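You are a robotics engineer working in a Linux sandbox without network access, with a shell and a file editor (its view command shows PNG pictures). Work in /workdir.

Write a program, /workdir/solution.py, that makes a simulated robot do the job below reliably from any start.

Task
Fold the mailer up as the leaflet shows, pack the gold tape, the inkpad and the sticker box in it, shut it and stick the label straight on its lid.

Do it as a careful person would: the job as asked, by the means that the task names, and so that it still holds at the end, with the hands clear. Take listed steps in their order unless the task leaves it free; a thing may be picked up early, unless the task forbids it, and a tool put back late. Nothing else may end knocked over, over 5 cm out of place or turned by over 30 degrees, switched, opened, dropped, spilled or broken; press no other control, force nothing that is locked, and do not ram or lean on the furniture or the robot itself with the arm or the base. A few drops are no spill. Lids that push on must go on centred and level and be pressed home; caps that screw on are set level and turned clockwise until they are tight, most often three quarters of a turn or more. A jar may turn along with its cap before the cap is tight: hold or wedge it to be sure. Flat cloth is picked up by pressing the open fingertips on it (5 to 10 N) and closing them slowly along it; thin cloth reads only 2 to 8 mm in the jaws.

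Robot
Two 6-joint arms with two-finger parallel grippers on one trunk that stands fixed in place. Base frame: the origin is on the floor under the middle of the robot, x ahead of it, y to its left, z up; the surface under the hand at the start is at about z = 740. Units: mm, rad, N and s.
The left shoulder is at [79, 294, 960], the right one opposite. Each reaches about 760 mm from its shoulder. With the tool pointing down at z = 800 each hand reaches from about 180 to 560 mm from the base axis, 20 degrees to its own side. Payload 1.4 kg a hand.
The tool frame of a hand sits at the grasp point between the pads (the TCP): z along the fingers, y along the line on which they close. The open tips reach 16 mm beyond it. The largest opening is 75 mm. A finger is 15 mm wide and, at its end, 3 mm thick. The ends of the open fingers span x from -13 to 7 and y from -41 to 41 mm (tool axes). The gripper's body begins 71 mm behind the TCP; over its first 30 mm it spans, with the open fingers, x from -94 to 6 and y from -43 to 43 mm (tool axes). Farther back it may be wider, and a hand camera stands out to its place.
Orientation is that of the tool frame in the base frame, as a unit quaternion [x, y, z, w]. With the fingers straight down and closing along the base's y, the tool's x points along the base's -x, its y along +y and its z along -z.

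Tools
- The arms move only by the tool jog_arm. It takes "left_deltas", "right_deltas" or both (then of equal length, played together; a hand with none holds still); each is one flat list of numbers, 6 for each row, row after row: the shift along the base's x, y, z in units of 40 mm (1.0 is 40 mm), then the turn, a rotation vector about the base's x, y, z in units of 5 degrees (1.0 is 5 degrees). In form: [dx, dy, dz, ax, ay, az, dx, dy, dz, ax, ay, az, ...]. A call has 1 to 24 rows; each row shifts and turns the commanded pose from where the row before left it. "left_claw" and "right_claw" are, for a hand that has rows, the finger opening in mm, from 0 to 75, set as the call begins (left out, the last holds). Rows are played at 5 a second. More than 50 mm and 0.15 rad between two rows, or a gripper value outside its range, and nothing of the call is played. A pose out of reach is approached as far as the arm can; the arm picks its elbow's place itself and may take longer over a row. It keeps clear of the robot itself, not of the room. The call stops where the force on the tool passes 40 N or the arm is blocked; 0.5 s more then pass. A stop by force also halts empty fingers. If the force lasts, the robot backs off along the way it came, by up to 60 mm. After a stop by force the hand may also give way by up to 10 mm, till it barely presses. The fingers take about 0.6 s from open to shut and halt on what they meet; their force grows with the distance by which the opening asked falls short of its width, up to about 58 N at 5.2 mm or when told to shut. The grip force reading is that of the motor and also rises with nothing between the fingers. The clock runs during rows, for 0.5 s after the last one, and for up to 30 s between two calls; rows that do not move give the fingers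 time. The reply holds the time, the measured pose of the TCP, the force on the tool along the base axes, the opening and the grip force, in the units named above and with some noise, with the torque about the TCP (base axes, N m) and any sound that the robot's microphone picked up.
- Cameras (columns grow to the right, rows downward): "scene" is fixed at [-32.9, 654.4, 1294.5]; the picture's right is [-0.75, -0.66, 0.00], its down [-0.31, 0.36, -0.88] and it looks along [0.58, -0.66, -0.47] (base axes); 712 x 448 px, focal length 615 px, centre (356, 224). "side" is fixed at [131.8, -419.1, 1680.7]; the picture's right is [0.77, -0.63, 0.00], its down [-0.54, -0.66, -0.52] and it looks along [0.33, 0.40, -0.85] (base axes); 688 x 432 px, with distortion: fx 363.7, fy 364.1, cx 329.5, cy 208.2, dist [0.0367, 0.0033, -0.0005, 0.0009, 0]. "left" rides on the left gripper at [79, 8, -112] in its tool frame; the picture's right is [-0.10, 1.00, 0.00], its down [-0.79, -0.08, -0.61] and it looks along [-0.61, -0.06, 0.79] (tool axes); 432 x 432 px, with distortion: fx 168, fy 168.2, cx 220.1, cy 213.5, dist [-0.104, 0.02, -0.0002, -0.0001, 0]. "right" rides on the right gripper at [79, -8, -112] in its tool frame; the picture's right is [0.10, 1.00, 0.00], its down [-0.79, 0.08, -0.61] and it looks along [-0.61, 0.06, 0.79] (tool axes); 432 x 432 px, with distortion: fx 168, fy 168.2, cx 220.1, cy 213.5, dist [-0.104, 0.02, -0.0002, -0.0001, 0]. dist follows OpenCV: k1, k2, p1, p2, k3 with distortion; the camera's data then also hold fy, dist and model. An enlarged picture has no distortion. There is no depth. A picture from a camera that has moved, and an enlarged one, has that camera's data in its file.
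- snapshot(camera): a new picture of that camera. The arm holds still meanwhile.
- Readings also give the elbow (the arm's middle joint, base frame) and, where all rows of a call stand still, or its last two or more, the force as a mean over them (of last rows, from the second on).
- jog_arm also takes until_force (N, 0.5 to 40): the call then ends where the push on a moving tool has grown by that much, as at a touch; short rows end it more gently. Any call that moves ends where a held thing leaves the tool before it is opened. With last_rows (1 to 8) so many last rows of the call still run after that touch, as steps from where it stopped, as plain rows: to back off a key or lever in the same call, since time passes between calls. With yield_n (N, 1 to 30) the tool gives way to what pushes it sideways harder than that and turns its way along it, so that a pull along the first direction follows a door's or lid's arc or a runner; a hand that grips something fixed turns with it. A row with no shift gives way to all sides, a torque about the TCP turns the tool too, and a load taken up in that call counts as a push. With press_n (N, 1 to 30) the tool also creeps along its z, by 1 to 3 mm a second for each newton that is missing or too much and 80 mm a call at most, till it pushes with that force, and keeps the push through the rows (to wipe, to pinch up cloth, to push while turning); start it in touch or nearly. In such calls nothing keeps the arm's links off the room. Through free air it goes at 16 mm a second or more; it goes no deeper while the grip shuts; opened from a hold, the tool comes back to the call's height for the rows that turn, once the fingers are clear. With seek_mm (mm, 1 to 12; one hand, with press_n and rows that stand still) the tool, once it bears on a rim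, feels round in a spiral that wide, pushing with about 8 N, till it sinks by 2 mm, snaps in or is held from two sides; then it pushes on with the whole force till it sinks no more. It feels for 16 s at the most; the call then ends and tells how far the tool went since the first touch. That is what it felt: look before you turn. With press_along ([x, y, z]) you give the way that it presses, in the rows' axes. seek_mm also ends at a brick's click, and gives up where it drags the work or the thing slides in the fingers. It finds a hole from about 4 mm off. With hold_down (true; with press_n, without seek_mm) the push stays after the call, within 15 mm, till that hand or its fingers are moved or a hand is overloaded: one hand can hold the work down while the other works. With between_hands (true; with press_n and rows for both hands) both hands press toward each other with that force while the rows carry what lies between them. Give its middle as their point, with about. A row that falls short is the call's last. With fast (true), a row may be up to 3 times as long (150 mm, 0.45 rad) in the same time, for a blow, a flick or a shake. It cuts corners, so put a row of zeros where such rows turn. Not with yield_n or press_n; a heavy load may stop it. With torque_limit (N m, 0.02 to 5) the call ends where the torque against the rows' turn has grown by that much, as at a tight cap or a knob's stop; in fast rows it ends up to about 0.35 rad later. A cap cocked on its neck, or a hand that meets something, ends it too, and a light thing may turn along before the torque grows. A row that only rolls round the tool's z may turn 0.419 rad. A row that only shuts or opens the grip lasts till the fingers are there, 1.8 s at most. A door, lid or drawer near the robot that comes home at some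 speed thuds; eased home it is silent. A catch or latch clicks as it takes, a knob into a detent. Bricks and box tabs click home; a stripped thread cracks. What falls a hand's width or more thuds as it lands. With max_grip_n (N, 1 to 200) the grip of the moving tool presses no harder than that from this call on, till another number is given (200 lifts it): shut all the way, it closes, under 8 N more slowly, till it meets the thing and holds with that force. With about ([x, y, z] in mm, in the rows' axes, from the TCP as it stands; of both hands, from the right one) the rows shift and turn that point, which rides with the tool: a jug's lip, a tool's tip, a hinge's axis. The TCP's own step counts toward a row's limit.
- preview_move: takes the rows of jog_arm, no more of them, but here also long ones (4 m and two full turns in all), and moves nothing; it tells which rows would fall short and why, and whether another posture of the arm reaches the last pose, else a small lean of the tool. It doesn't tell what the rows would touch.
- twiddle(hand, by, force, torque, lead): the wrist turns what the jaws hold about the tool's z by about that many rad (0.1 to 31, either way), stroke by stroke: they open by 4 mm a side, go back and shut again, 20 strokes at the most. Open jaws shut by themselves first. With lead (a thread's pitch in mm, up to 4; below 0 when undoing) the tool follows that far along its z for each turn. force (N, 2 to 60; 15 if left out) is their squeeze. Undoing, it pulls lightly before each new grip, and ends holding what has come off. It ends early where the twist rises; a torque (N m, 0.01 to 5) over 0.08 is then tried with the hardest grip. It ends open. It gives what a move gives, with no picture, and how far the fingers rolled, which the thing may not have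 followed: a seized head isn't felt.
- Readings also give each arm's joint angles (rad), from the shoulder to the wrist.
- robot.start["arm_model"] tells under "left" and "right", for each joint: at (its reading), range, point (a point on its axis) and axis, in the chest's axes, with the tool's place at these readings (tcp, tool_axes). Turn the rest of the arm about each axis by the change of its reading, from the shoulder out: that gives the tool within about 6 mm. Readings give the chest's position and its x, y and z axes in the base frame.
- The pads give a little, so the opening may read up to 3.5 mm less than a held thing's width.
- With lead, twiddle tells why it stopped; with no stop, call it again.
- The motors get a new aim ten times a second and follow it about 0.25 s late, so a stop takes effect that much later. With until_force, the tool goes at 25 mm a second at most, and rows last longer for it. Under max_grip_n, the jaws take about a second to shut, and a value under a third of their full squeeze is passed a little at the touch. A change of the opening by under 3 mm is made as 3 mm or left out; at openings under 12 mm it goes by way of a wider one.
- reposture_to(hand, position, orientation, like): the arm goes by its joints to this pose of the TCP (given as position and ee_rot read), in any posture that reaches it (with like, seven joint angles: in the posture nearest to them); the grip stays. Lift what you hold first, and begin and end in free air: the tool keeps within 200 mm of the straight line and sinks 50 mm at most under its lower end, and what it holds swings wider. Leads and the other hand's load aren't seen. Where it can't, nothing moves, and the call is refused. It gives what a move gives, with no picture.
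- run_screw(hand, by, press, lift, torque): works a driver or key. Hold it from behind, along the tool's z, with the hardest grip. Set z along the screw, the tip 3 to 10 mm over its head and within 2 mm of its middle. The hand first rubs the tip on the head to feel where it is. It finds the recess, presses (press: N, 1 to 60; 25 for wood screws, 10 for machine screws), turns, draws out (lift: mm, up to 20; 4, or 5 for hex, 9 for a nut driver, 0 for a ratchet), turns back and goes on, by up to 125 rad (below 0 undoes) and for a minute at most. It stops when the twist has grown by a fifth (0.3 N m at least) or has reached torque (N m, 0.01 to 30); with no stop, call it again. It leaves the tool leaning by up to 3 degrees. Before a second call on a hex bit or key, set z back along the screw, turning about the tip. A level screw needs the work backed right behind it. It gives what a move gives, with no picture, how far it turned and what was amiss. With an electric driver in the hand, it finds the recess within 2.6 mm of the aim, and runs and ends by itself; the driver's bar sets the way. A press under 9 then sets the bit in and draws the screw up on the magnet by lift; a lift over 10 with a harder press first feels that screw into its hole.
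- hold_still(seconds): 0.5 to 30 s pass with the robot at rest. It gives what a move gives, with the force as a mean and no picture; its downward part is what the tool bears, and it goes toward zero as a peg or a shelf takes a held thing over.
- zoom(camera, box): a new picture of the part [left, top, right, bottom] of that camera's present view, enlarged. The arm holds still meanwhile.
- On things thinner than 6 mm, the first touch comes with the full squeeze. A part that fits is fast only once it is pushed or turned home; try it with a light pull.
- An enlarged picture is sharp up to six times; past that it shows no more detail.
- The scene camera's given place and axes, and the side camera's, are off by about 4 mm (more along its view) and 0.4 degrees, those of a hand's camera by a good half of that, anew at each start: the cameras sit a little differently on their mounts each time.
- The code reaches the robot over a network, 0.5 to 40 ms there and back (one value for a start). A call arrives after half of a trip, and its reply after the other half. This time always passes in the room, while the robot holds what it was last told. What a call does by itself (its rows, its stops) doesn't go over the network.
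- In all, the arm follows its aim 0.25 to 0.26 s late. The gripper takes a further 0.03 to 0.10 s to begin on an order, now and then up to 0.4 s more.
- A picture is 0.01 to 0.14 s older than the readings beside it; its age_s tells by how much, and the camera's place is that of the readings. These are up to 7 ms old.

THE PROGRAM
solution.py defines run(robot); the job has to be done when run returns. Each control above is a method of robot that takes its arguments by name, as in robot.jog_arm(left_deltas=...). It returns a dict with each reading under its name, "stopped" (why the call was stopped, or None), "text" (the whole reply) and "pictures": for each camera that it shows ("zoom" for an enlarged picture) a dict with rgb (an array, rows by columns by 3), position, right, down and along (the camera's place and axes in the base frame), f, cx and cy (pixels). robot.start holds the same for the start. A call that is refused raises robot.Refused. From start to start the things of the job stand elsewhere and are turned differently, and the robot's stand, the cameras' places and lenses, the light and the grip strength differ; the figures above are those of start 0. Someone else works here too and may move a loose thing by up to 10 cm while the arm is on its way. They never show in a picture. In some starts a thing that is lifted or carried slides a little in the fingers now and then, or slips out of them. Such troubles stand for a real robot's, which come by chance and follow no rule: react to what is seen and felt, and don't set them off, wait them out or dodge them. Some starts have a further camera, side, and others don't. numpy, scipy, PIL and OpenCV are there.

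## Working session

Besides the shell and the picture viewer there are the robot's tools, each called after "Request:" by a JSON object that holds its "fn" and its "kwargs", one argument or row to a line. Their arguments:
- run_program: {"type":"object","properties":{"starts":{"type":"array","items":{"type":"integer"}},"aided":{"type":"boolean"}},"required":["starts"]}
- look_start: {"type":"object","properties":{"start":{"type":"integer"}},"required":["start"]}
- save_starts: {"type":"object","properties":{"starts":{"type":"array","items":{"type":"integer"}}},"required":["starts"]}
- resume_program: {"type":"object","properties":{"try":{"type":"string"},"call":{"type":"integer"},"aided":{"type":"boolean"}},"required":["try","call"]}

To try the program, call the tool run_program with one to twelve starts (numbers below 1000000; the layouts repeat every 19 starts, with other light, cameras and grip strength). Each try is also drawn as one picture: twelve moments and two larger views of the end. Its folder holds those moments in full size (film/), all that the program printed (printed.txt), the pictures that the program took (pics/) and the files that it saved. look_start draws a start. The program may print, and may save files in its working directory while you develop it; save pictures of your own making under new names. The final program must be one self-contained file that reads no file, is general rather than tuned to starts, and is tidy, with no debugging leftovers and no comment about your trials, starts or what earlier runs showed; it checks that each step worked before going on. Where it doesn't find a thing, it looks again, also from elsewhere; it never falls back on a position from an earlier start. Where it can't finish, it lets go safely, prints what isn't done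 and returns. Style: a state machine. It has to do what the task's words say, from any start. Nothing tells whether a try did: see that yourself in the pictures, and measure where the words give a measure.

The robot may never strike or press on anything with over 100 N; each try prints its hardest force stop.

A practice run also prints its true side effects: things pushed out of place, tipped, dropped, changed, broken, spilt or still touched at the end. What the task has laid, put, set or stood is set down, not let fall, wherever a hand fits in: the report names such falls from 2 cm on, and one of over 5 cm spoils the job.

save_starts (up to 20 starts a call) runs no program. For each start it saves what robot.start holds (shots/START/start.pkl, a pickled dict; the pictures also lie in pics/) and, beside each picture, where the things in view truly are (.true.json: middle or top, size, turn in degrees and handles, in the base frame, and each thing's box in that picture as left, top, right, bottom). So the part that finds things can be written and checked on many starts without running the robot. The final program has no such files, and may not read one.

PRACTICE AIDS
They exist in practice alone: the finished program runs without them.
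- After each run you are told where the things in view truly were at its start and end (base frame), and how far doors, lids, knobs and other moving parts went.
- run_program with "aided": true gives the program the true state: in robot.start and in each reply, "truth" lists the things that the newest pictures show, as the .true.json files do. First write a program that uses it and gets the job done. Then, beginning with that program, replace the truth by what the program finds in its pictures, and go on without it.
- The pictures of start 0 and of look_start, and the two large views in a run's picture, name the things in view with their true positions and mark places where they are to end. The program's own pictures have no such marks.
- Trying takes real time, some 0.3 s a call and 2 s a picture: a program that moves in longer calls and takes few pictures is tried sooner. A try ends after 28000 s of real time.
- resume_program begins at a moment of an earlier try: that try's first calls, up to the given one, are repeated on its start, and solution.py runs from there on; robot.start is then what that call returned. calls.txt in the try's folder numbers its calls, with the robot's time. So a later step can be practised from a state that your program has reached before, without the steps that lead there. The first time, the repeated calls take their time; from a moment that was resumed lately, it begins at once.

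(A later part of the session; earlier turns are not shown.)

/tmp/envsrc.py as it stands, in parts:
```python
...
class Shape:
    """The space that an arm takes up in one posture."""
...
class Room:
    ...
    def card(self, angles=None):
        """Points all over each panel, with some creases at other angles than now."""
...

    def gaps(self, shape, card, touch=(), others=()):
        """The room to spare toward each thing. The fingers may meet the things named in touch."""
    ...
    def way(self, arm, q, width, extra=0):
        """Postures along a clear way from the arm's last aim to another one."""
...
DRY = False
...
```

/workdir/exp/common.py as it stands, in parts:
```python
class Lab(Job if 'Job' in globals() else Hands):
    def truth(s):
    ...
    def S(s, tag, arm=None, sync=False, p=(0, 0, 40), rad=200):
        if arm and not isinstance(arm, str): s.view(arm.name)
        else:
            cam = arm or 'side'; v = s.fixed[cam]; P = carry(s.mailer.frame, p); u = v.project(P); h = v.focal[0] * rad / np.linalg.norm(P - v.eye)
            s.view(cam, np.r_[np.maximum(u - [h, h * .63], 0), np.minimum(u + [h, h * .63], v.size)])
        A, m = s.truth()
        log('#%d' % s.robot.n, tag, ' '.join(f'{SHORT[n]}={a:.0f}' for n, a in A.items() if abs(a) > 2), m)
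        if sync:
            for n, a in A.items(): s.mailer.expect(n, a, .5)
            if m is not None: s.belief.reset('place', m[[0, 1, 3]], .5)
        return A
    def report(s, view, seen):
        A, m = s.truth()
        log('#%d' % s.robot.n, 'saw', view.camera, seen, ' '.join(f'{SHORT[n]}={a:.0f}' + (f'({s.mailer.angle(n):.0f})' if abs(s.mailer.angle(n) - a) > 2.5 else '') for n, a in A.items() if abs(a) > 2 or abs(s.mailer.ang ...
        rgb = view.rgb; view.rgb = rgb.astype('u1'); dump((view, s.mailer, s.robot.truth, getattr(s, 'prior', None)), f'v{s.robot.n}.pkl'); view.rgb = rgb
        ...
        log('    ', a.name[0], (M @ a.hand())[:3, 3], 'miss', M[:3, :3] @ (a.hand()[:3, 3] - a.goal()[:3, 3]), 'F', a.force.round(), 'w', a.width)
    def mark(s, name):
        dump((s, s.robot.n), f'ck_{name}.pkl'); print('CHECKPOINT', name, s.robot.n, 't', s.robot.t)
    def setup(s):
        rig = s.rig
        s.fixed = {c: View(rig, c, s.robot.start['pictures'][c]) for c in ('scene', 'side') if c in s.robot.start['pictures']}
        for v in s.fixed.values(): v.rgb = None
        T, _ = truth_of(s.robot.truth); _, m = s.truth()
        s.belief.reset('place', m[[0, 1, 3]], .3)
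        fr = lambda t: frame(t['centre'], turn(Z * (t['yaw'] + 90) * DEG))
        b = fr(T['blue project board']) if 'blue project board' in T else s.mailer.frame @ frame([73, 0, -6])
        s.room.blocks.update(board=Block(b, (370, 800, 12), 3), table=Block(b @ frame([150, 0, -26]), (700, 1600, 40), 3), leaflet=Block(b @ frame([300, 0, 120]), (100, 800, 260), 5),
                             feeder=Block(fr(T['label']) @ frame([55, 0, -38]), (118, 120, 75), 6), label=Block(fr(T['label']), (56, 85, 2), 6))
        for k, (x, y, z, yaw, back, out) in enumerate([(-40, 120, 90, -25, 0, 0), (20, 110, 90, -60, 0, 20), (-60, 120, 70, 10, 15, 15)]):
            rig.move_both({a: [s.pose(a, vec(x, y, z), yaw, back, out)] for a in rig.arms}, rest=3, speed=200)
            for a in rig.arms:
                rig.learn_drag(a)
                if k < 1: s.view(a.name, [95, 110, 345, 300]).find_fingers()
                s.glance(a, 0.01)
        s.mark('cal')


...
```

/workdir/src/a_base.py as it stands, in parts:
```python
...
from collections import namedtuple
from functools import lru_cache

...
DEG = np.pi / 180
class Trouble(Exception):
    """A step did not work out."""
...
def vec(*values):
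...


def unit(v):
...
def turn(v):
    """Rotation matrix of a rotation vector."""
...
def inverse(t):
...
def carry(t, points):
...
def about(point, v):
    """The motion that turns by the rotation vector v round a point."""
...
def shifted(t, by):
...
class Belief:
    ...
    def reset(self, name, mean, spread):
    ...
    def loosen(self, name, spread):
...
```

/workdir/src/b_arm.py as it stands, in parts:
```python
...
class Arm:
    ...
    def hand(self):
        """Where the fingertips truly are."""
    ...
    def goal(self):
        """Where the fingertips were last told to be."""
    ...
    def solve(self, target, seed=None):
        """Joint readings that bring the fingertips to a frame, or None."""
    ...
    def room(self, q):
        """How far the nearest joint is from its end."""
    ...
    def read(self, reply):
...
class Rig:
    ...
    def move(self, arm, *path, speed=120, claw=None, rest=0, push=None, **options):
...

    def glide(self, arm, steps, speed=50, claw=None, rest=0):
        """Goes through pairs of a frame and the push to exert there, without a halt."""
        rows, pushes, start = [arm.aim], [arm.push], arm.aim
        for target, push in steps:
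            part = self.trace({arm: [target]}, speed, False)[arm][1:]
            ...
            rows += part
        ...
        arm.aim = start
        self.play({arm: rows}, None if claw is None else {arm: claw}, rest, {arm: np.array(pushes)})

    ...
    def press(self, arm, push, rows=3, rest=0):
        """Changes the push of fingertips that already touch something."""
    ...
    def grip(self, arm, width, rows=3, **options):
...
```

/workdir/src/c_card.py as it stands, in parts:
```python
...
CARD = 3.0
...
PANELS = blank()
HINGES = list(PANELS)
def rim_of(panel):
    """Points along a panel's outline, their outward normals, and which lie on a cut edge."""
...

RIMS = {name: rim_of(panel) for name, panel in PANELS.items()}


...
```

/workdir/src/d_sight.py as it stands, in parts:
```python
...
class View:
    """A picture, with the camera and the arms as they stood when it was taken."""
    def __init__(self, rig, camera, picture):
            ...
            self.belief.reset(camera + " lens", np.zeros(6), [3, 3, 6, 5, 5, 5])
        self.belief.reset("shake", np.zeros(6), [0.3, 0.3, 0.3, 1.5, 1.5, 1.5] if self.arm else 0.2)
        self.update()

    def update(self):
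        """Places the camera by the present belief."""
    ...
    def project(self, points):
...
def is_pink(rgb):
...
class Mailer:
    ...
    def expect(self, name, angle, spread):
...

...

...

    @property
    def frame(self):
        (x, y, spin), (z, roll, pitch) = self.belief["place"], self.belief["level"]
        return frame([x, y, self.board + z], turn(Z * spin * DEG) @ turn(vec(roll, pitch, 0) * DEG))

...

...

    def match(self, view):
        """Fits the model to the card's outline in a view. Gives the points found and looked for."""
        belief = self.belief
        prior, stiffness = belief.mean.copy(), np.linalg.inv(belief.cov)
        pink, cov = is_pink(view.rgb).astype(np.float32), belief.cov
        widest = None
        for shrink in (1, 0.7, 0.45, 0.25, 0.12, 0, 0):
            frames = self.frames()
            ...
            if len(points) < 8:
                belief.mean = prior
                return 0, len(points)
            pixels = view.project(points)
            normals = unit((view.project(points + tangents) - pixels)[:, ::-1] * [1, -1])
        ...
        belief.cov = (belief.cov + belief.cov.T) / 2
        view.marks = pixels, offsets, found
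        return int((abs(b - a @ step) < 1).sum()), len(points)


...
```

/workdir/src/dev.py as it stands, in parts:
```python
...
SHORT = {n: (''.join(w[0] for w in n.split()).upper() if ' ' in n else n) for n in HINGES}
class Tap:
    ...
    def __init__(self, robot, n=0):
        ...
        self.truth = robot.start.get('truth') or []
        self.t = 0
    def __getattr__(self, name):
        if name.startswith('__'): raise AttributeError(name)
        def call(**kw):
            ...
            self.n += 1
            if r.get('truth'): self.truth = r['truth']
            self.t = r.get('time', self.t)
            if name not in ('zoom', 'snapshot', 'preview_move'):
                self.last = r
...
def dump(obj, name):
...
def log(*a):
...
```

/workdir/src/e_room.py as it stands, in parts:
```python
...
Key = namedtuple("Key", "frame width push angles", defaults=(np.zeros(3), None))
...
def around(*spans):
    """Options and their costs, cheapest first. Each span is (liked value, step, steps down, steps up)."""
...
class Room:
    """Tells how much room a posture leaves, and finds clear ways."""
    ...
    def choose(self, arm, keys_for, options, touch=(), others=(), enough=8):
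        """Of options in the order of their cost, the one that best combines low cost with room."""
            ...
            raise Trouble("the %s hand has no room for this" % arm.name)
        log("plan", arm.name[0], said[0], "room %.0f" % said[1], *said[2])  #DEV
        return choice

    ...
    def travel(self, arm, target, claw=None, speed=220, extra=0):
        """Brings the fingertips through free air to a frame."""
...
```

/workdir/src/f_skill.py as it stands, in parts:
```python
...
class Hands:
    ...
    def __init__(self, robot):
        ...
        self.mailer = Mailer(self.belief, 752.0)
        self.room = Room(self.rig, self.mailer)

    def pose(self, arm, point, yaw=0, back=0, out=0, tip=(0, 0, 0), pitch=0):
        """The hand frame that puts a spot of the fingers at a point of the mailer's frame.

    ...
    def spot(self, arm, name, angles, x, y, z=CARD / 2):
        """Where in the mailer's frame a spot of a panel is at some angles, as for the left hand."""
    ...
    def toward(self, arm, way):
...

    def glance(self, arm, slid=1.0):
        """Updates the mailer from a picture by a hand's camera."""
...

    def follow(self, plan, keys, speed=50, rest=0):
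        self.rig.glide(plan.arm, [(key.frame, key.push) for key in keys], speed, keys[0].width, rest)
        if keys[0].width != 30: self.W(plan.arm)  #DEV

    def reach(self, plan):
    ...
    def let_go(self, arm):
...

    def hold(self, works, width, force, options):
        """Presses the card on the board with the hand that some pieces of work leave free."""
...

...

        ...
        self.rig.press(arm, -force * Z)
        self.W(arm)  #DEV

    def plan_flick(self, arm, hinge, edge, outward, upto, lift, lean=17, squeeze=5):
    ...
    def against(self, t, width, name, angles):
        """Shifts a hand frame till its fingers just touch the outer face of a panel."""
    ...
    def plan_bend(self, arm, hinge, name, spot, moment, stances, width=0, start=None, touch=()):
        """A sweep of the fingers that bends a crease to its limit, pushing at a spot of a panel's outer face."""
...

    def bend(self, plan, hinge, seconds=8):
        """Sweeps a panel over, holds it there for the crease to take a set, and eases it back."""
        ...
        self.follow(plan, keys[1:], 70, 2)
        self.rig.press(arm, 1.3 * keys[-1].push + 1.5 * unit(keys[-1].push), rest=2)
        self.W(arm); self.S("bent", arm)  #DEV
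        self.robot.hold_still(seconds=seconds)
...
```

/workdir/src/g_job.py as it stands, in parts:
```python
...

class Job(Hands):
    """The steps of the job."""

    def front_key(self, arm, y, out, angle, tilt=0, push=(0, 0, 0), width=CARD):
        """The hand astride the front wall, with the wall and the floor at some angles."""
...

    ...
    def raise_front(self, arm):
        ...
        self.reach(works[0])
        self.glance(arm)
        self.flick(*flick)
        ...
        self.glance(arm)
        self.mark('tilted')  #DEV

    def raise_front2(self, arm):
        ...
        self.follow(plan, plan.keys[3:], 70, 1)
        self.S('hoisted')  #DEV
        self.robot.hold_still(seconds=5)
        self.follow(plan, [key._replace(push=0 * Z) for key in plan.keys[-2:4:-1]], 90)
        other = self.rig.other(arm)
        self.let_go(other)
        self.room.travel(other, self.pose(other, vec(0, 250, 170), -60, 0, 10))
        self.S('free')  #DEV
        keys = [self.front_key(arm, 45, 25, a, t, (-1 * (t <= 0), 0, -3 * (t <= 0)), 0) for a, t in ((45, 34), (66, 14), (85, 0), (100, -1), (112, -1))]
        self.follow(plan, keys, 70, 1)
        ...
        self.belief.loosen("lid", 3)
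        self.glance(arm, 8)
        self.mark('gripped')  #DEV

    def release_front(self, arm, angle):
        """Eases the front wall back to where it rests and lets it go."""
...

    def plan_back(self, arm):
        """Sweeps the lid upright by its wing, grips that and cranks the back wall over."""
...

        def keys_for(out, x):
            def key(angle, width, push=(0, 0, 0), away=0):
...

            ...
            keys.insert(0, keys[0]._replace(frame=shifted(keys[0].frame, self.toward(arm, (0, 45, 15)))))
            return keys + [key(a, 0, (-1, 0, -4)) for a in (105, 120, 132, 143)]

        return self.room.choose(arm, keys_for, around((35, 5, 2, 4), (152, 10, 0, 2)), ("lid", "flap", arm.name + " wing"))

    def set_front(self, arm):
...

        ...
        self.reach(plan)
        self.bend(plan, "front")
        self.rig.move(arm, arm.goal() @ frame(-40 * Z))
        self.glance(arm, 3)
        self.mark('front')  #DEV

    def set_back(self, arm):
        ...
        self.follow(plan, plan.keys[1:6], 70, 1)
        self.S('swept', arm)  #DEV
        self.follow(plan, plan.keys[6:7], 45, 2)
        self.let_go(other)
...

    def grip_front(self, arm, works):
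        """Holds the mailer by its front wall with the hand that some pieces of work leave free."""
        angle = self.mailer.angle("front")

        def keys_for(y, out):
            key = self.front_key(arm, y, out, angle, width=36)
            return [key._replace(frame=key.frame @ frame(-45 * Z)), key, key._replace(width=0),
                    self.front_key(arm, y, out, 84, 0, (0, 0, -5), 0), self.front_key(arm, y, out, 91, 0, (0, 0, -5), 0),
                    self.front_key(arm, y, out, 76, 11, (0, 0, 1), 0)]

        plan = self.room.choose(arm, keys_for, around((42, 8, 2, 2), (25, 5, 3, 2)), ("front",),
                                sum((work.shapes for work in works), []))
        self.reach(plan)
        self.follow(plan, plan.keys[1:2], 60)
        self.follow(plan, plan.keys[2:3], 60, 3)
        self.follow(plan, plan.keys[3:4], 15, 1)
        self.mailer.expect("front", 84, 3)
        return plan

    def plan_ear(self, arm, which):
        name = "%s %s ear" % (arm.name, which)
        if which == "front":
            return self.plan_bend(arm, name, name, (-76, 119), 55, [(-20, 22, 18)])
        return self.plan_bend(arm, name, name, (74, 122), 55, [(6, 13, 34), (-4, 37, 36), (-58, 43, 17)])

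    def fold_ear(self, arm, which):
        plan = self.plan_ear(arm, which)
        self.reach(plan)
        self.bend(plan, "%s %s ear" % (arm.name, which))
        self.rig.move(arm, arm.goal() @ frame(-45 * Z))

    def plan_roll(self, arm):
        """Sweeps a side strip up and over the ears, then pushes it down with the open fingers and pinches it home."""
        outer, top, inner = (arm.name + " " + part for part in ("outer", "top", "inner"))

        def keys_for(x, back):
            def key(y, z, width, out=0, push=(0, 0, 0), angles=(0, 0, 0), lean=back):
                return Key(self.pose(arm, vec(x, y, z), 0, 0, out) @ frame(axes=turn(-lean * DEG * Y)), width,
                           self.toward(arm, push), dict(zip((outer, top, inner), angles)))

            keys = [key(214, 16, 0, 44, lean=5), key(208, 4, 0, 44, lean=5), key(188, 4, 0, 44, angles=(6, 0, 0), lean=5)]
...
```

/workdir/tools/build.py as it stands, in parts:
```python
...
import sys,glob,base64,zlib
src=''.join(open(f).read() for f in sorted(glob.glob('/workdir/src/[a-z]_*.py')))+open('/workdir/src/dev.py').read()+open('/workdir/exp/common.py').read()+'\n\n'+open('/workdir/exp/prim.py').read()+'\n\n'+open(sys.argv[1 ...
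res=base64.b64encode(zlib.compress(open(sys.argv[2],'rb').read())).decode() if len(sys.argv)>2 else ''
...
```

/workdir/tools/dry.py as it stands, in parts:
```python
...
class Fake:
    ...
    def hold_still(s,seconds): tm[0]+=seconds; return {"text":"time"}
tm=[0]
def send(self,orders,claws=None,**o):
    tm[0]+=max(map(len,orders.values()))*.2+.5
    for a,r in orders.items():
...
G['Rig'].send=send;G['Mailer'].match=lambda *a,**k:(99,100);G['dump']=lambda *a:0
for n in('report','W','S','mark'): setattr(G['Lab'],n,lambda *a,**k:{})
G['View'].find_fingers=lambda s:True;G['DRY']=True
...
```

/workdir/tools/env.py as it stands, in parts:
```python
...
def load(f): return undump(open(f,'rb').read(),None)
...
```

```bash
cd /workdir
python3 - <<'E'
p='src/d_sight.py';s=open(p).read()
s=s.replace('''    def match(self, view):''','''    def search(self, views, rounds=6, count=60):
        """Roughly finds the place and angles, of those in doubt, at which the card best covers the pink in some views."""
        belief, random = self.belief, np.random.default_rng(0)
        numbers = np.concatenate([np.r_[belief.blocks[name]] for name in ["place"] + HINGES])
        fine = vec(2.5, 2.5, 1.5, *[4] * len(HINGES))
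        spread = np.sqrt(np.diag(belief.cov))[numbers]
        numbers, fine, spread = (values[spread > fine] for values in (numbers, fine, spread))
        if not len(numbers):
            return
        votes = [cv2.resize(np.where(is_pink(view.rgb), 1, -1.0 * (view.rgb.max(2) > 75)), None, fx=1 / 3, fy=1 / 3,
                            interpolation=cv2.INTER_AREA) for view in views]
        prior = belief.mean[numbers]

        def merit(guess):
            belief.mean[numbers] = guess
            frames = self.frames()
            points = np.vstack([carry(frames[name], LOOPS[name]) for name in HINGES])
            total = -(((guess - prior) / spread) ** 2).sum() / 2
            for view, vote in zip(views, votes):
                cover = np.zeros(vote.shape, np.uint8)
                for loop in np.split(((view.project(points) - 1) / 3 * 8).astype(np.int32), LOOP_ENDS):
                    cv2.fillPoly(cover, [loop], 1, shift=3)
                total += vote[cover > 0].sum() / 8
            return total

        guesses = prior + spread * random.standard_normal((2 * count, len(prior)))
        for _ in range(rounds):
            best = guesses[np.argsort([-merit(guess) for guess in guesses])[:count // 6]]
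            guesses = best.mean(0) + (best.std(0) + fine / 4) * random.standard_normal((count, len(prior)))
            guesses[:2] = best[0], best.mean(0)
        belief.mean[numbers] = best[:4].mean(0)
        belief.cov[numbers] = belief.cov[:, numbers] = 0
        belief.cov[numbers, numbers] = fine ** 2

    def match(self, view):''')
s=s.replace("        widest = None\n","")
s=s.replace("                belief.mean = prior\n                return 0","                belief.mean = prior\n                view.update()\n                return 0")
s=s.replace('''        self.belief.reset("shake", np.zeros(6), [0.3, 0.3, 0.3, 1.5, 1.5, 1.5] if self.arm else 0.2)
        self.update()
''','''        self.take_up()

    def take_up(self):
        """Makes this the view whose small error of its own is being estimated."""
        self.belief.reset("shake", np.zeros(6), [0.3, 0.3, 0.3, 1.5, 1.5, 1.5] if self.arm else 0.2)
        self.update()
''')
s=s.replace("        belief = self.belief\n        prior, stiffness","        belief = self.belief\n        view.take_up()\n        prior, stiffness")
s=s.replace("        view.marks = pixels, offsets, found\n","        view.marks = pixels, offsets, found  #DEV\n")
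open(p,'w').write(s)
p='src/c_card.py';s=open(p).read()
s=s.replace('''RIMS = {name: rim_of(panel) for name, panel in PANELS.items()}
''','''def loop_of(panel):
    """A panel's outline in short pieces."""
    corners = np.c_[panel.outline, np.full(len(panel.outline), CARD / 2)]
    return np.vstack([np.linspace(a, b, int(np.linalg.norm(b - a) / 25) + 1, False)
                      for a, b in zip(corners, np.roll(corners, -1, 0))])


RIMS = {name: rim_of(panel) for name, panel in PANELS.items()}
LOOPS = {name: loop_of(panel) for name, panel in PANELS.items()}
LOOP_ENDS = np.cumsum([len(loop) for loop in LOOPS.values()])[:-1]
''')
open(p,'w').write(s)
p='src/f_skill.py';s=open(p).read()
a=s.index("    def glance(");b=s.index("    def follow(")
s=s[:a]+'''    def close_up(self, camera, point, radius):
        """An enlarged picture of a place, by a fixed camera."""
        whole = self.fixed[camera]
        half = whole.focal[0] * radius / np.linalg.norm(point - whole.eye) * whole.size / whole.size[0]
        middle = np.clip(whole.project(point), half, whole.size - half)
        return self.view(camera, np.r_[middle - half, middle + half])

    def look(self, *arms, slid=1.0, scene=True):
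        """Updates the mailer, which may have slid so far, from the cameras of some hands and from the scene camera."""
        self.belief.loosen("place", [slid, slid, slid / 2])
        views = [self.close_up("scene", carry(self.mailer.frame, [30, 0, 60]), 290)] if scene else []
        views += [self.view(arm.name) for arm in arms]
        self.before(views)  #DEV
        self.mailer.search(views)
        seen = [self.mailer.match(view) for view in views]
        self.report(views, seen)  #DEV
        return np.sum(seen, 0)

'''+s[b:]
s=s.replace('''    def hold(self, works''','''    def stand_by(self, arm):
        """Takes a hand aside, to where its camera sees the mailer."""
        def keys_for(x, y, z, yaw):
            return [Key(self.pose(arm, vec(x, y, z), yaw, 0, 5), arm.claw)]

        self.let_go(arm)
        options = around((-50, 40, 2, 2), (200, 30, 1, 2), (140, 30, 1, 1), (-25, 20, 2, 1))
        self.reach(self.room.choose(arm, keys_for, options, others=self.room.other(arm), enough=20))

    def hold(self, works''')
s=s.replace('''    def bend(self, plan, hinge, seconds=8):''','''    def bend(self, plan, hinge, force, seconds=8):''').replace("1.3 * keys[-1].push + 1.5 * unit(keys[-1].push)","force * unit(keys[-1].push)")
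s=s.replace("        if keys[0].width != 30: self.W(plan.arm)  #DEV\n","        self.W(plan.arm, 1)  #DEV\n").replace("        self.W(arm)  #DEV\n","        self.W(arm, 1)  #DEV\n").replace("self.W(arm); self.S","self.W(arm, 1); self.S")
s=s.replace("def follow(self, plan, keys, speed=50, rest=0):","def follow(self, plan, keys, speed=50, rest=0, **options):").replace("speed, keys[0].width, rest)","speed, keys[0].width, rest, **options)")
s=s.replace("        self.room = Room(self.rig, self.mailer)\n","        self.room = Room(self.rig, self.mailer)\n        self.fixed = {name: View(self.rig, name, picture) for name, picture in robot.start[\"pictures\"].items()\n                      if name in (\"scene\", \"side\")}\n")
open(p,'w').write(s)
p='src/b_arm.py';s=open(p).read()
s=s.replace("def glide(self, arm, steps, speed=50, claw=None, rest=0):","def glide(self, arm, steps, speed=50, claw=None, rest=0, **options):").replace("{arm: np.array(pushes)})","{arm: np.array(pushes)}, **options)")
open(p,'w').write(s)

p='src/g_job.py';s=open(p).read()
s=s.replace("self.room.travel(other, self.pose(other, vec(0, 250, 170), -60, 0, 10))","self.stand_by(other)")
s=s.replace("        self.let_go(other)\n        self.stand_by","        self.stand_by")
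s=s.replace("self.glance(arm, 8)","self.look(other, arm, slid=10)").replace("self.glance(arm, 3)","self.look(arm, slid=3)").replace("self.glance(arm)","self.look(arm, scene=False)")
s=s.replace('self.bend(plan, "front")','self.bend(plan, "front", 12)')
for t in ("        self.S('hoisted')  #DEV\n","        self.S('free')  #DEV\n","        self.S('swept', arm)  #DEV\n","        self.mark('tilted')  #DEV\n"): s=s.replace(t,"")
s=s.replace("def keys_for(out, x):","def keys_for(out, x, most):").replace("for a in (105, 120, 132, 143)]","for a in np.linspace(105, most, 4)]").replace("around((35, 5, 2, 4), (152, 10, 0, 2))","around((30, 5, 1, 4), (172, 10, 2, 0), (143, 7, 3, 0))").replace('''arm.name + " wing"))''','''arm.name + " wing"), enough=4)''')
a=s.index("    def grip_front(")
s=s[:a]+'''    def grip_front(self, arm, works):
        """Holds the mailer by its front wall with the hand that some pieces of work leave free."""
        angle = self.mailer.angle("front")
        held = max(angle, 84)

        def keys_for(y, out):
            key = self.front_key(arm, y, out, angle, width=36)
            return [key._replace(frame=key.frame @ frame(-45 * Z)), key, key._replace(width=0),
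                    self.front_key(arm, y, out, held, 0, (0, 0, -5), 0), self.front_key(arm, y, out, held - 8, 11, (0, 0, 1), 0)]

        plan = self.room.choose(arm, keys_for, around((50, 8, 2, 2), (25, 5, 3, 2)), ("front",),
                                sum((work.shapes for work in works), []), enough=5)
        self.reach(plan)
        self.follow(plan, plan.keys[1:2], 60)
        self.follow(plan, plan.keys[2:3], 60, 3)
        if arm.width < 1:
            raise Trouble("the front wall is not in the jaws")
        self.follow(plan, plan.keys[3:4], 15, 1)
        self.mailer.expect("front", held, 2)
        return plan

    def ungrip(self, arm, width=36, away=55):
        if arm.push.any():
            self.rig.press(arm, np.zeros(3), rows=2)
        self.rig.grip(arm, width)
        self.rig.move(arm, arm.goal() @ frame(-away * Z))

    def plan_ear(self, arm, which):
        name = "%s %s ear" % (arm.name, which)
        if which == "front":
            return self.plan_bend(arm, name, name, (-76, 119), 55, [(-20, 22, 18)])
        return self.plan_bend(arm, name, name, (74, 122), 55, [(6, 13, 34), (-4, 37, 36), (-58, 43, 17)])

    def fold_ear(self, arm, which):
        plan = self.plan_ear(arm, which)
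        self.reach(plan)
        self.bend(plan, "%s %s ear" % (arm.name, which), 6.5 if which == "front" else 3.5)
        self.rig.move(arm, arm.goal() @ frame(-45 * Z))

    def side_key(self, arm, x, back, y, z, width, out=0, push=(0, 0, 0), angles=(90, 90, 90)):
        """The hand at a side wall, its jaws closing across that."""
        t = self.pose(arm, vec(x, y, z), 0, 0, out) @ frame(axes=turn(-back * DEG * Y))
        return Key(t, width, self.toward(arm, push), dict(zip(strip_of(arm), angles)))

    def plan_sweep(self, arm):
        """Gets under a side strip and sweeps it up and over the ears."""
        strip = strip_of(arm)

        def keys_for(x, back):
            keys = [self.side_key(arm, x, 5, y, z, 0, 44, angles=(a, 0, 0)) for y, z, a in ((214, 16, 0), (208, 4, 0), (186, 4, 6))]
            for share, a, b in ((0, 15, 0), (0.1, 30, 0), (0.3, 50, 0), (0.55, 70, 0), (0.8, 90, 0), (1, 91, 25)):
                angles = dict(zip(strip, (a, b, 0)))
                _, y, z = self.spot(arm, strip[2], angles, x, 176, 0)
                push = 1.3 * vec(0, -np.sin((a + b) * DEG), np.cos((a + b) * DEG))
                step = self.side_key(arm, x, 5 + min(1, 1.3 * share) * (back - 5), y, z, 0, 44 - 34 * share, push, (a, b, 0))
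                keys.append(step._replace(frame=self.against(step.frame, 0, strip[2], angles)))
            return keys + [self.side_key(arm, x, back, 86, 73, 36, 15, angles=(88, 45, 15)),
                           self.side_key(arm, x, back, 85, 55, 36, 20, angles=(88, 60, 20))]

        return self.room.choose(arm, keys_for, around((-14, 6, 2, 1), (24, 4, 2, 3)), ("board", *strip, *ears_of(arm)), enough=5)

    def plan_latch(self, arm):
        """Pushes the inner wall down with the open fingers, pinches it home and rocks its tab into the slot."""
        def keys_for(x, back):
            keys = [self.side_key(arm, x, back, *rest) for rest in (
                (83, 43, 22, 20, (0, 0, -4), (90, 88, 25)), (83, 30, 22, 5, (0, 0, -4), (90, 90, 55)),
                (80, 12, 30, 0, (0, 0, -1), (90, 90, 62)), (87.6, 13, 0))]
            corner = carry(self.mailer.frame, [0, arm.side * 90, 52])
            return keys + [keys[-1]._replace(frame=about(corner, self.toward(arm, X) * arm.side * rock * DEG) @ keys[-1].frame,
                                             push=-10 * Z) for rock in (0, 10, 21)]

        return self.room.choose(arm, keys_for, around((-14, 6, 2, 1), (24, 4, 2, 3)),
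                                ("board", "floor", *strip_of(arm), *ears_of(arm)), enough=3)

    def fold_ears(self, arm):
        other = self.rig.other(arm)
        works = [self.plan_ear(arm, "back"), self.plan_ear(arm, "front")]
        with self.mailer.supposing(dict.fromkeys(ears_of(arm), 88)):
            works.append(self.plan_sweep(arm))
        self.reach(works[0])
        self.holder = self.grip_front(other, works)
        self.look(arm, other, slid=4)
        self.fold_ear(arm, "back")
        self.fold_ear(arm, "front")
        self.belief.loosen("back", 8)
        self.look(arm, other, slid=5)
        self.mark(arm.name + '_ears')  #DEV

    def roll(self, arm):
        other, holder = self.rig.other(arm), self.holder
        plan = self.plan_sweep(arm)
        self.reach(plan)
        self.follow(holder, holder.keys[4:], 30, 1)
        self.follow(plan, plan.keys[1:3], 30)
        self.S('under', arm)  #DEV
        self.follow(holder, [holder.keys[3]._replace(push=0 * Z)], 30)
        self.rig.press(other, -5 * Z)
        self.mailer.expect(arm.name + " outer", 5, 3)
        self.look(other, slid=4)
        plan = self.plan_sweep(arm)
        self.follow(plan, plan.keys[3:9], 60, 1)
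        self.follow(plan, plan.keys[9:], 30, 1)
        for name, angle, spread in zip(strip_of(arm), (89, 52, 14), (3, 8, 4)):
            self.mailer.expect(name, angle, spread)
        for name in ears_of(arm):
            self.mailer.expect(name, 90, 0.5)
        self.ungrip(other)
        self.look(other, slid=6)
        upright = self.mailer.angle("back") > 86
        if upright:
            self.stand_by(other)
        else:
            prop = self.plan_back(other, 0)
            self.reach(prop)
            self.follow(prop, prop.keys[1:6], 70)
            self.follow(prop, prop.keys[6:7], 45, 2)
            self.mailer.expect("back", 90, 3)
            self.belief.loosen("lid", 2)
            self.look(arm, slid=4)
        plan, clicks = self.plan_latch(arm), self.rig.clicks
        self.follow(plan, plan.keys[:1], 25, 2)
        self.follow(plan, plan.keys[1:2], 25, 8)
        self.S('forked', arm)  #DEV
        self.follow(plan, plan.keys[2:3], 30)
        self.follow(plan, plan.keys[3:4], 20, 3)
        self.S('pinched', arm)  #DEV
        self.follow(plan, plan.keys[4:], 35, 2, max_grip_n=22)
        self.S('rocked', arm)  #DEV
        self.rig.grip(arm, 50, max_grip_n=200)
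        self.rig.move(arm, arm.goal() @ frame(-10 * Z), shifted(plan.keys[3].frame @ frame(-55 * Z), 10 * Z), push=np.zeros(3))
        if not upright:
            self.ungrip(other, 60, 60)
        for name, angle in zip((*strip_of(arm), "front", "back"), (89.5, 83, 96, 88, 88)):
            self.mailer.expect(name, angle, 1.5)
        self.stand_by(arm)
        self.look(arm, other, slid=10)
        if self.rig.clicks == clicks:
            raise Trouble("the tab has not clicked")
        self.mark(arm.name + '_rolled')  #DEV
'''
s=s.replace("def plan_back(self, arm):","def plan_back(self, arm, cranks=4):").replace("np.linspace(105, most, 4)","np.linspace(105, most, cranks)")
s=s.replace('''class Job(Hands):''','''def strip_of(arm):
    return [arm.name + " " + part for part in ("outer", "top", "inner")]


def ears_of(arm):
    return [arm.name + " " + part for part in ("front ear", "back ear")]


class Job(Hands):''')
open(p,'w').write(s)
p='src/d_sight.py';s=open(p).read()
s=s.replace('''    @property
    def frame(self):
        (x, y, spin)''','''    @contextmanager
    def supposing(self, values):
        """For planning ahead: some angles, or the place, are other than now."""
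        mean = self.belief.mean.copy()
        for name, value in values.items():
            self.belief[name][:] = value
        try:
            yield
        finally:
            self.belief.mean = mean

    @property
    def frame(self):
        (x, y, spin)''')
open(p,'w').write(s)
p='src/a_base.py';s=open(p).read()
s=s.replace("from functools","from contextlib import contextmanager\nfrom functools",1);open(p,'w').write(s)

p='exp/common.py';s=open(p).read()
a=s.index("    def report(");b=s.index("    def mark(")
s=s[:a]+'''    LOUD = 0
    def before(s, views):
        keep = [v.rgb for v in views]
        for v in views: v.rgb = v.rgb.astype('u1')
        dump((views, s.mailer, s.robot.truths[-len(views):]), f'v{s.robot.n}.pkl')
        for v, k in zip(views, keep): v.rgb = k
    def report(s, views, seen):
        s.robot.truth = sum(s.robot.truths[-len(views):], [])
        A, m = s.truth()
        log('#%d' % s.robot.n, 'saw', ' '.join('%s%d/%d' % (v.camera[0], *k) for v, k in zip(views, seen)), s.brief(A), ' '.join(f'{SHORT[n]}={a:.0f}({s.mailer.angle(n):.0f})' for n, a in A.items() if abs(s.mailer.angle(n) - a) > 3.5), *(['at', s.belief['place']] if m is None else ['at', m[[0, 1, 3]], 'err', s.belief['place'] - m[[0, 1, 3]]]))
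    def brief(s, A):
        old = s.__dict__.setdefault('told', {}); new = {n: a for n, a in A.items() if abs(a - old.get(n, 0)) > 2}; old.update(new)
        return ' '.join(f'{SHORT[n]}={a:.0f}' for n, a in new.items())
    def W(s, a, level=0):
        M = inverse(s.mailer.frame)
        if level <= s.LOUD: log('    ', a.name[0], (M @ a.hand())[:3, 3].round(), 'miss', (M[:3, :3] @ (a.hand()[:3, 3] - a.goal()[:3, 3])).round(), 'F', a.force.round(), 'w', a.width)
'''+s[b:]
s=s.replace("tag, ' '.join(f'{SHORT[n]}={a:.0f}' for n, a in A.items() if abs(a) > 2), m)","tag, s.brief(A), m)")
s=s.replace("cam = arm or 'side';","cam = arm or ('side' if 'side' in s.fixed else 'scene');")
s=s.replace("        s.fixed = {c: View(rig, c, s.robot.start['pictures'][c]) for c in ('scene', 'side') if c in s.robot.start['pictures']}\n","")
s=s.replace("                s.glance(a, 0.01)\n","            s.look(*rig.arms, slid=0.01, scene=k == 2)\n")
open(p,'w').write(s)
p='src/dev.py';s=open(p).read()
s=s.replace("        self.t = 0\n","        self.t = 0; self.truths = []\n").replace("            if r.get('truth'): self.truth = r['truth']\n","            if r.get('truth'): self.truth = r['truth']\n            if name in ('zoom', 'snapshot'): self.truths.append(r.get('truth') or [])\n")
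open(p,'w').write(s)
p='tools/dry.py';s=open(p).read()
s=s.replace("for n in('report','W','S','mark')","G['Mailer'].search=lambda *a,**k:0\nfor n in('report','before','W','S','mark')").replace("    tm[0]+=max(map","    self.clicks+=1;tm[0]+=max(map")
open(p,'w').write(s)
E
sed -i 's/        log("plan", arm.name\[0\], said\[0\], "room %.0f" % said\[1\], \*said\[2\])  #DEV/        if DRY or said[1] < 1: log("plan", keys_for.__qualname__.split(".")[1], arm.name[0], said[0], "room %.0f" % said[1], *said[2])  #DEV/' src/e_room.py
cat > exp/e1.py <<'E'
def experiment(s, rig, L, R):
    s.raise_front(L); s.raise_front2(L); s.robot.hold_still(seconds=4); s.release_front(L, 70); s.look(L, slid=3)
    s.set_front(L); s.set_back(L)
    for a in (L, R):
        s.fold_ears(a); s.roll(a)
E
tools/build.py exp/e1.py && tools/dry.py 3
```

```text
plan plan_flick l [17,0] room 7 table 3
plan plan_hoist l [45,25,62] room 15 board 1
plan hold r [111,15,-90,37] room 8 work 7
plan plan_flick l [11,0] room 7 table 3
plan plan_flick l [17,0] room 7 table 3
plan plan_hoist l [45,25,62] room 17 board 1
plan stand_by r [-50,200,140,-25] room 33 other arm 0
plan plan_bend l [0,0,0] room 10 board 0
plan hold r [28,39,-90,43] room 8 other arm 1
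plan plan_bend l [0,0,0] room 10 board 0
plan plan_back l [30,172,143] room 5 joints 10
plan hold r [-5,71,-90,37] room 5 card 2
plan stand_by r [-50,200,140,-25] room 33 other arm 0
plan plan_bend l [0,0,0] room 9 card 9
plan plan_bend l [0,0,0] room 9 card 9
plan plan_sweep l [-14,24] room 8 table 3
plan grip_front r [58,35] room 3 other arm 3
plan plan_bend l [0,0,0] room 10 card 9
    near other left [20. 10.] row 20 of 23
    near other left [19. 11.] row 0 of 5
    near other left [20. 13.] row 0 of 14
plan plan_bend l [0,0,0] room 8 card 9
plan plan_sweep l [-14,24] room 8 table 3
plan plan_sweep l [-14,24] room 8 table 3
plan plan_back r [30,172,143] room 10 work 5
plan plan_latch l [-14,24] room 4 card 6
plan stand_by l [-50,200,140,-25] room 33 other arm 0
plan plan_bend r [0,0,0] room 8 feeder 0
plan plan_bend r [0,0,0] room 7 card 9
plan plan_sweep r [-26,24] room 8 table 3
plan grip_front l [58,35] room 4 card 3
plan plan_bend r [0,0,0] room 8 feeder 0
    near other right [ 9. 11.] row 20 of 23
    near other right [11.  6.] row 2 of 5
    near other right [14. 13.] row 0 of 14
plan plan_bend r [0,0,0] room 7 card 9
plan plan_sweep r [-26,24] room 8 table 3
plan plan_sweep r [-26,24] room 8 table 3
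plan stand_by l [-50,200,140,-25] room 33 other arm 0
plan plan_latch r [-14,24] room 5 work 6
plan stand_by r [-50,200,140,-25] room 33 other arm 0
dry done 313 s; cpu 11
```

Request:
{"fn": "run_program", "kwargs": {
  "starts": [3,16],
  "aided": true
}}

```text
start 3: the program ran to its end; ended at 167 s after 99 calls; force stops 0; side effects: none; picture: runs/057_start3/film.png
truly, at the start (base frame, mm): mailer middle [411.0, 23.0, 753.0], turned -89.0 degrees; gold tape middle [512.0, 368.0, 760.0], turned -58.0 degrees; mailer inside top [415.0, 23.0, 755.0], turned -89.0 degrees; inkpad middle [635.0, 299.0, 760.0], turned -61.0 degrees; sticker box middle [556.0, 181.0, 760.0], turned 89.0 degrees; label middle [520.0, -266.0, 827.0], turned -89.0 degrees; mailer right front ear middle [337.0, -88.0, 753.0], turned to -0.0 degrees (shut 90.0, open 0.0); mailer front wall middle [334.0, 21.0, 753.0], turned to 0.0 degrees (shut 90.0, open 0.0); mailer right outer wall middle [413.0, -94.0, 753.0], turned to 0.0 degrees (shut 90.0, open 0.0); mailer right wall top middle [413.0, -123.0, 753.0], turned to -0.0 degrees (shut 90.0, open 0.0); mailer right inner wall middle [414.0, -151.0, 753.0], turned to -0.0 degrees (shut 90.0, open 0.0); mailer left front ear middle [334.0, 131.0, 753.0], turned to -0.0 degrees (shut 90.0, open 0.0); mailer right back ear middle [488.0, -86.0, 753.0], turned to 0.0 degrees (shut 90.0, open 0.0); mailer back wall middle [488.0, 24.0, 753.0], turned to -0.0 degrees (shut 90.0, open 0.0); blue project board middle [484.0, 24.0, 746.0], turned -89.0 degrees; mailer left outer wall middle [409.0, 139.0, 753.0], turned to 0.0 degrees (shut 90.0, open 0.0)
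truly, at the end (base frame, mm): mailer middle [452.0, 18.0, 803.0], turned -84.0 degrees; gold tape middle [512.0, 368.0, 760.0], turned -58.0 degrees; mailer inside top [454.0, 19.0, 800.0], turned -84.0 degrees; inkpad middle [635.0, 299.0, 760.0], turned -61.0 degrees; sticker box middle [556.0, 181.0, 760.0], turned 89.0 degrees; label middle [520.0, -266.0, 827.0], turned -89.0 degrees; mailer left back ear middle [478.0, 132.0, 754.0], turned to 0.1 degrees (shut 90.0, open 0.0); mailer left wall top middle [437.0, 163.0, 803.0], turned to 0.0 degrees (shut 90.0, open 0.0); mailer left outer wall middle [439.0, 134.0, 803.0], turned to 1.3 degrees (shut 90.0, open 0.0); mailer left inner wall middle [434.0, 191.0, 804.0], turned to -0.0 degrees (shut 90.0, open 0.0); mailer left front ear middle [446.0, 128.0, 863.0], turned to -0.9 degrees (shut 90.0, open 0.0); mailer left lid wing middle [557.0, 129.0, 754.0], turned to 1.3 degrees (shut 90.0, open 0.0); mailer back wall middle [492.0, 23.0, 754.0], turned to 72.8 degrees (shut 90.0, open 0.0); blue project board middle [484.0, 24.0, 746.0], turned -89.0 degrees; mailer right front ear middle [470.0, -90.0, 863.0], turned to -0.9 degrees (shut 90.0, open 0.0); mailer right inner wall middle [471.0, -154.0, 803.0], turned to 0.0 degrees (shut 90.0, open 0.0)
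truly, parts that move: mailer right front ear turns from 90 (shut) to 0 (open) degrees: -0 at the start, -5.7 to -0 on the way, -0.9 at the end; mailer front wall turns from 90 (shut) to 0 (open) degrees: 0 at the start, 0 to 137.3 on the way, 81.2 at the end; mailer right outer wall turns from 90 (shut) to 0 (open) degrees: 0 at the start, 0 to 1.6 on the way, 0.2 at the end; mailer right wall top turns from 90 (shut) to 0 (open) degrees: -0 at the start, -0 to -0 on the way, 0 at the end; mailer right inner wall turns from 90 (shut) to 0 (open) degrees: -0 at the start, -0 to -0 on the way, 0 at the end; mailer left front ear turns from 90 (shut) to 0 (open) degrees: -0 at the start, -5.7 to -0 on the way, -0.9 at the end; mailer right back ear turns from 90 (shut) to 0 (open) degrees: 0 at the start, 0 to 0 on the way, 0 at the end; mailer back wall turns from 90 (shut) to 0 (open) degrees: -0 at the start, -0 to 87.1 on the way, 72.8 at the end
#5 saw l174/181 r169/178   at [411,23,1] err [-0.1,-0,-0]
#8 saw l289/302 r285/302   at [411,23,1] err [-0.1,-0,-0.1]
#12 saw s265/279 l297/305 r297/308   at [411,23,1] err [-0.1,-0,-0.2]
CHECKPOINT cal 12 t 11.1
#20 saw l152/159   at [411,23,1] err [0.1,0,-0.1]
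#41 flicked front=5 back=42 [425,23,788,1,42]
#43 saw l223/239 front=1 back=11 back=11(-0) at [412,23,1] err [-1,1.8,-0.3]
#56 saw s279/331 r140/204 l64/79 front=110 back=43  at [413,22,0] err [-0.4,0.6,0]
CHECKPOINT gripped 56 t 77.5
#62 saw s181/285 l224/235 front=63  at [410,23,0] err [-0,1,-0]
#68 saw l83/185   at [410,23,0] err [0.5,0.9,0.3]
#72 bent front=137 LFE=-5 RFE=-5 [410,23,753,0,0]
#77 saw s140/294 l91/223 front=81 LFE=-1 RFE=-1  at [410,23,0] err [2.4,0.1,1]
CHECKPOINT front 77 t 117.1
#91 cranked lid=8 LBE=-3 [412,15,754,-1,0]
#98 saw s176/348 r128/168 l205/281 lid=1 lid=1(-3) at [413,20,4] err [3.3,0.3,0.1]
CHECKPOINT back 98 t 161.8
no plan (-inf, ('reach', 0), [50.0, 25.0]) (-inf, ('reach', 0), [66.0, 35.0])
<run_path>.Trouble: the right hand has no room for this [('experiment', 1672), ('fold_ears', 1463), ('grip_front', 1393), ('choose', 1020)]

start 16: the program ran to its end; ended at 163 s after 96 calls; force stops 0; side effects: none; picture: runs/057_start16/film.png
truly, at the start (base frame, mm): mailer middle [422.0, 24.0, 753.0], turned -91.0 degrees; gold tape middle [677.0, 126.0, 760.0], turned 178.0 degrees; mailer inside top [426.0, 24.0, 755.0], turned -91.0 degrees; inkpad middle [628.0, 344.0, 760.0], turned 115.0 degrees; sticker box middle [613.0, 201.0, 760.0], turned 121.0 degrees; label middle [519.0, -269.0, 827.0], turned -91.0 degrees; mailer right front ear middle [343.0, -84.0, 753.0], turned to -0.0 degrees (shut 90.0, open 0.0); mailer front wall middle [345.0, 26.0, 753.0], turned to 0.0 degrees (shut 90.0, open 0.0); mailer right outer wall middle [419.0, -93.0, 753.0], turned to 0.0 degrees (shut 90.0, open 0.0); mailer left front ear middle [349.0, 135.0, 753.0], turned to -0.0 degrees (shut 90.0, open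 0.0); mailer right wall top middle [418.0, -122.0, 753.0], turned to -0.0 degrees (shut 90.0, open 0.0); mailer left inner wall middle [426.0, 197.0, 753.0], turned to -0.0 degrees (shut 90.0, open 0.0); mailer right inner wall middle [417.0, -150.0, 753.0], turned to -0.0 degrees (shut 90.0, open 0.0); mailer left wall top middle [425.0, 169.0, 753.0], turned to -0.0 degrees (shut 90.0, open 0.0); mailer left outer wall middle [425.0, 140.0, 753.0], turned to 0.0 degrees (shut 90.0, open 0.0); mailer right back ear middle [495.0, -88.0, 753.0], turned to 0.0 degrees (shut 90.0, open 0.0)
truly, at the end (base frame, mm): mailer middle [456.0, 17.0, 803.0], turned -84.0 degrees; gold tape middle [677.0, 126.0, 760.0], turned 178.0 degrees; mailer inside top [459.0, 17.0, 800.0], turned -84.0 degrees; inkpad middle [628.0, 344.0, 760.0], turned 115.0 degrees; sticker box middle [613.0, 201.0, 760.0], turned 121.0 degrees; label middle [519.0, -269.0, 827.0], turned -91.0 degrees; mailer left back ear middle [483.0, 130.0, 754.0], turned to 0.2 degrees (shut 90.0, open 0.0); mailer left wall top middle [441.0, 161.0, 803.0], turned to 0.0 degrees (shut 90.0, open 0.0); mailer left outer wall middle [444.0, 132.0, 803.0], turned to 1.3 degrees (shut 90.0, open 0.0); mailer left inner wall middle [439.0, 189.0, 804.0], turned to 0.0 degrees (shut 90.0, open 0.0); mailer left lid wing middle [561.0, 127.0, 754.0], turned to 0.1 degrees (shut 90.0, open 0.0); mailer left front ear middle [451.0, 126.0, 863.0], turned to -0.7 degrees (shut 90.0, open 0.0); mailer back wall middle [497.0, 21.0, 754.0], turned to 72.7 degrees (shut 90.0, open 0.0); blue project board middle [495.0, 22.0, 746.0], turned -91.0 degrees; mailer right front ear middle [475.0, -92.0, 863.0], turned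 to -0.7 degrees (shut 90.0, open 0.0); mailer right inner wall middle [475.0, -156.0, 803.0], turned to 0.0 degrees (shut 90.0, open 0.0)
truly, parts that move: mailer right front ear turns from 90 (shut) to 0 (open) degrees: -0 at the start, -8.8 to -0 on the way, -0.7 at the end; mailer front wall turns from 90 (shut) to 0 (open) degrees: 0 at the start, 0 to 138.8 on the way, 82 at the end; mailer right outer wall turns from 90 (shut) to 0 (open) degrees: 0 at the start, 0 to 1.4 on the way, 0.9 at the end; mailer left front ear turns from 90 (shut) to 0 (open) degrees: -0 at the start, -8.8 to -0 on the way, -0.7 at the end; mailer right wall top turns from 90 (shut) to 0 (open) degrees: -0 at the start, -0 to -0 on the way, 0 at the end; mailer left inner wall turns from 90 (shut) to 0 (open) degrees: -0 at the start, -0 to -0 on the way, 0 at the end; mailer right inner wall turns from 90 (shut) to 0 (open) degrees: -0 at the start, -0 to -0 on the way, 0 at the end; mailer left wall top turns from 90 (shut) to 0 (open) degrees: -0 at the start, -0 to -0 on the way, 0 at the end
#5 saw l188/197 r184/192   at [422,24,-1] err [-0.1,0,-0.1]
#8 saw l285/300 r289/301   at [422,24,-1] err [-0.1,-0,-0.1]
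#12 saw s299/314 l296/309 r298/307   at [422,24,-1] err [-0.1,0,-0.3]
CHECKPOINT cal 12 t 9.9
#19 saw l153/157   at [422,24,-1] err [0.2,0.6,-0.2]
#38 flicked front=5 back=40 [434,24,788,-2,41]
#40 saw l221/239 front=1 back=10 back=10(-0) at [422,24,-2] err [-1,1.4,0.6]
#53 saw s286/359 r144/203 l50/63 front=110 back=43  at [421,23,-2] err [0.9,-0.9,0.3]
CHECKPOINT gripped 53 t 73.6
#59 saw s246/317 l197/214 front=63  at [422,22,-2] err [0.3,0.5,0.3]
#65 saw l81/202   at [422,22,-2] err [1,0.1,0.7]
#69 bent front=138 LFE=-7 RFE=-7 [422,22,753,-2,0]
#74 saw s231/285 l104/235 front=82 LFE=-1 RFE=-1 front=82(87) at [422,22,-2] err [0.3,0.3,0.3]
CHECKPOINT front 74 t 113.4
#88 cranked lid=7 LBE=-3 [416,14,754,-3,0]
#95 saw s131/242 r141/250 l202/292 lid=1  at [422,22,3] err [-2.1,-0.3,-1]
CHECKPOINT back 95 t 157.6
no plan (-inf, ('reach', 0), [50.0, 25.0]) (-inf, ('reach', 0), [66.0, 35.0])
<run_path>.Trouble: the right hand has no room for this [('experiment', 1672), ('fold_ears', 1463), ('grip_front', 1393), ('choose', 1020)]
```

```bash
cd /workdir && tail -8 runs/057_start3/calls.txt | cut -c1-150; ls runs/057_start3/film | tr '\n' ' '; tools/mont.py /tmp/m.png 3 430 $(ls runs/057_start3/pics/*.png | tail -3)
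```

```text
92 155.5 s hold_still
93 157.8 s jog_arm
94 160.1 s jog_arm
95 161.8 s jog_arm
96 161.9 s zoom
97 161.9 s snapshot
98 161.9 s snapshot
99 166.8 s jog_arm
00_0s.png 01_18s.png 02_29s.png 03_40s.png 04_51s.png 05_67s.png 06_88s.png 07_104s.png 08_121s.png 09_135s.png 10_155s.png 11_167s.png 
```

View /tmp/m.png

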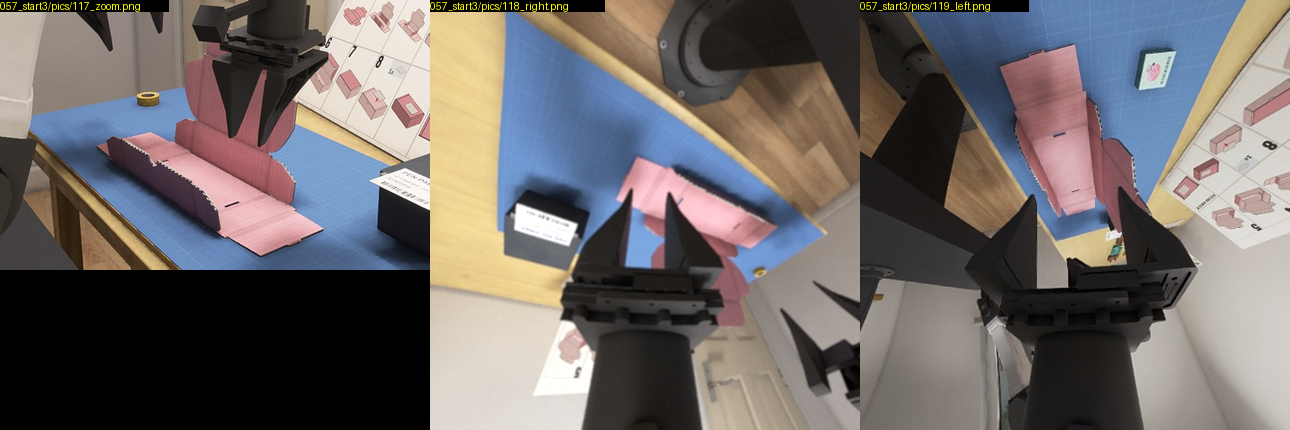

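```bash
cd /workdir && cat > /tmp/t.py <<'E'
exec(open('/workdir/tools/env.py').read()); DRY=True
s,n=load('runs/057_start3/ck_back.pkl'); L,R=s.left,s.right
print({k:(round(a),round(float(s.belief.spread(k)[0]),1)) for k,a in s.mailer.angles().items() if abs(a)>1}, s.belief['place'], s.belief['level'])
p=s.plan_ear(L,'back'); q=L.solve(p.keys[0].frame)
st=s.room.way(L,q,75); M=inverse(s.mailer.frame); card=s.room.card()
for a,b in zip(st,st[1:]):
    for x in np.linspace(a,b,6):
        print(carry(M,Shape(L,x,75).hand[:3,3]).round(), [round(s.room.gaps(Shape(L,x,w),card)['card']) for w in (75,0)])
k=s.front_key(R,50,25,s.mailer.angle('front')); print(k.frame.round(2), R.solve(k.frame), R.solve(k.frame@frame(-45*Z)), R.limits.T)
E
python3 /tmp/t.py
```

```text
{'front': (79, 0.4), 'back': (85, 0.4), 'lid': (-3, 0.7)} [416.3  20.3   4.1] [-0. -0.  0.]
plan plan_bend l [0,0,0] room 8 card 9
[  8. 132. 179.] [45, 45]
[ 22. 130. 147.] [28, 36]
[ 35. 128. 114.] [15, 18]
[ 47. 125.  83.] [15, 0]
[ 59. 122.  52.] [-6, 7]
[ 72. 122.  22.] [-11, 7]
[[  0.1  -1.    0.1 362.7]
 [ -0.9  -0.1   0.4 -33.7]
 [ -0.4  -0.2  -0.9 784.5]
 [  0.    0.    0.    1. ]] None None [[-2.6 -1.5  0.  -1.5  0.  -2.1]
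 [ 3.   2.1  3.1  1.5  3.1  2.1]]
```

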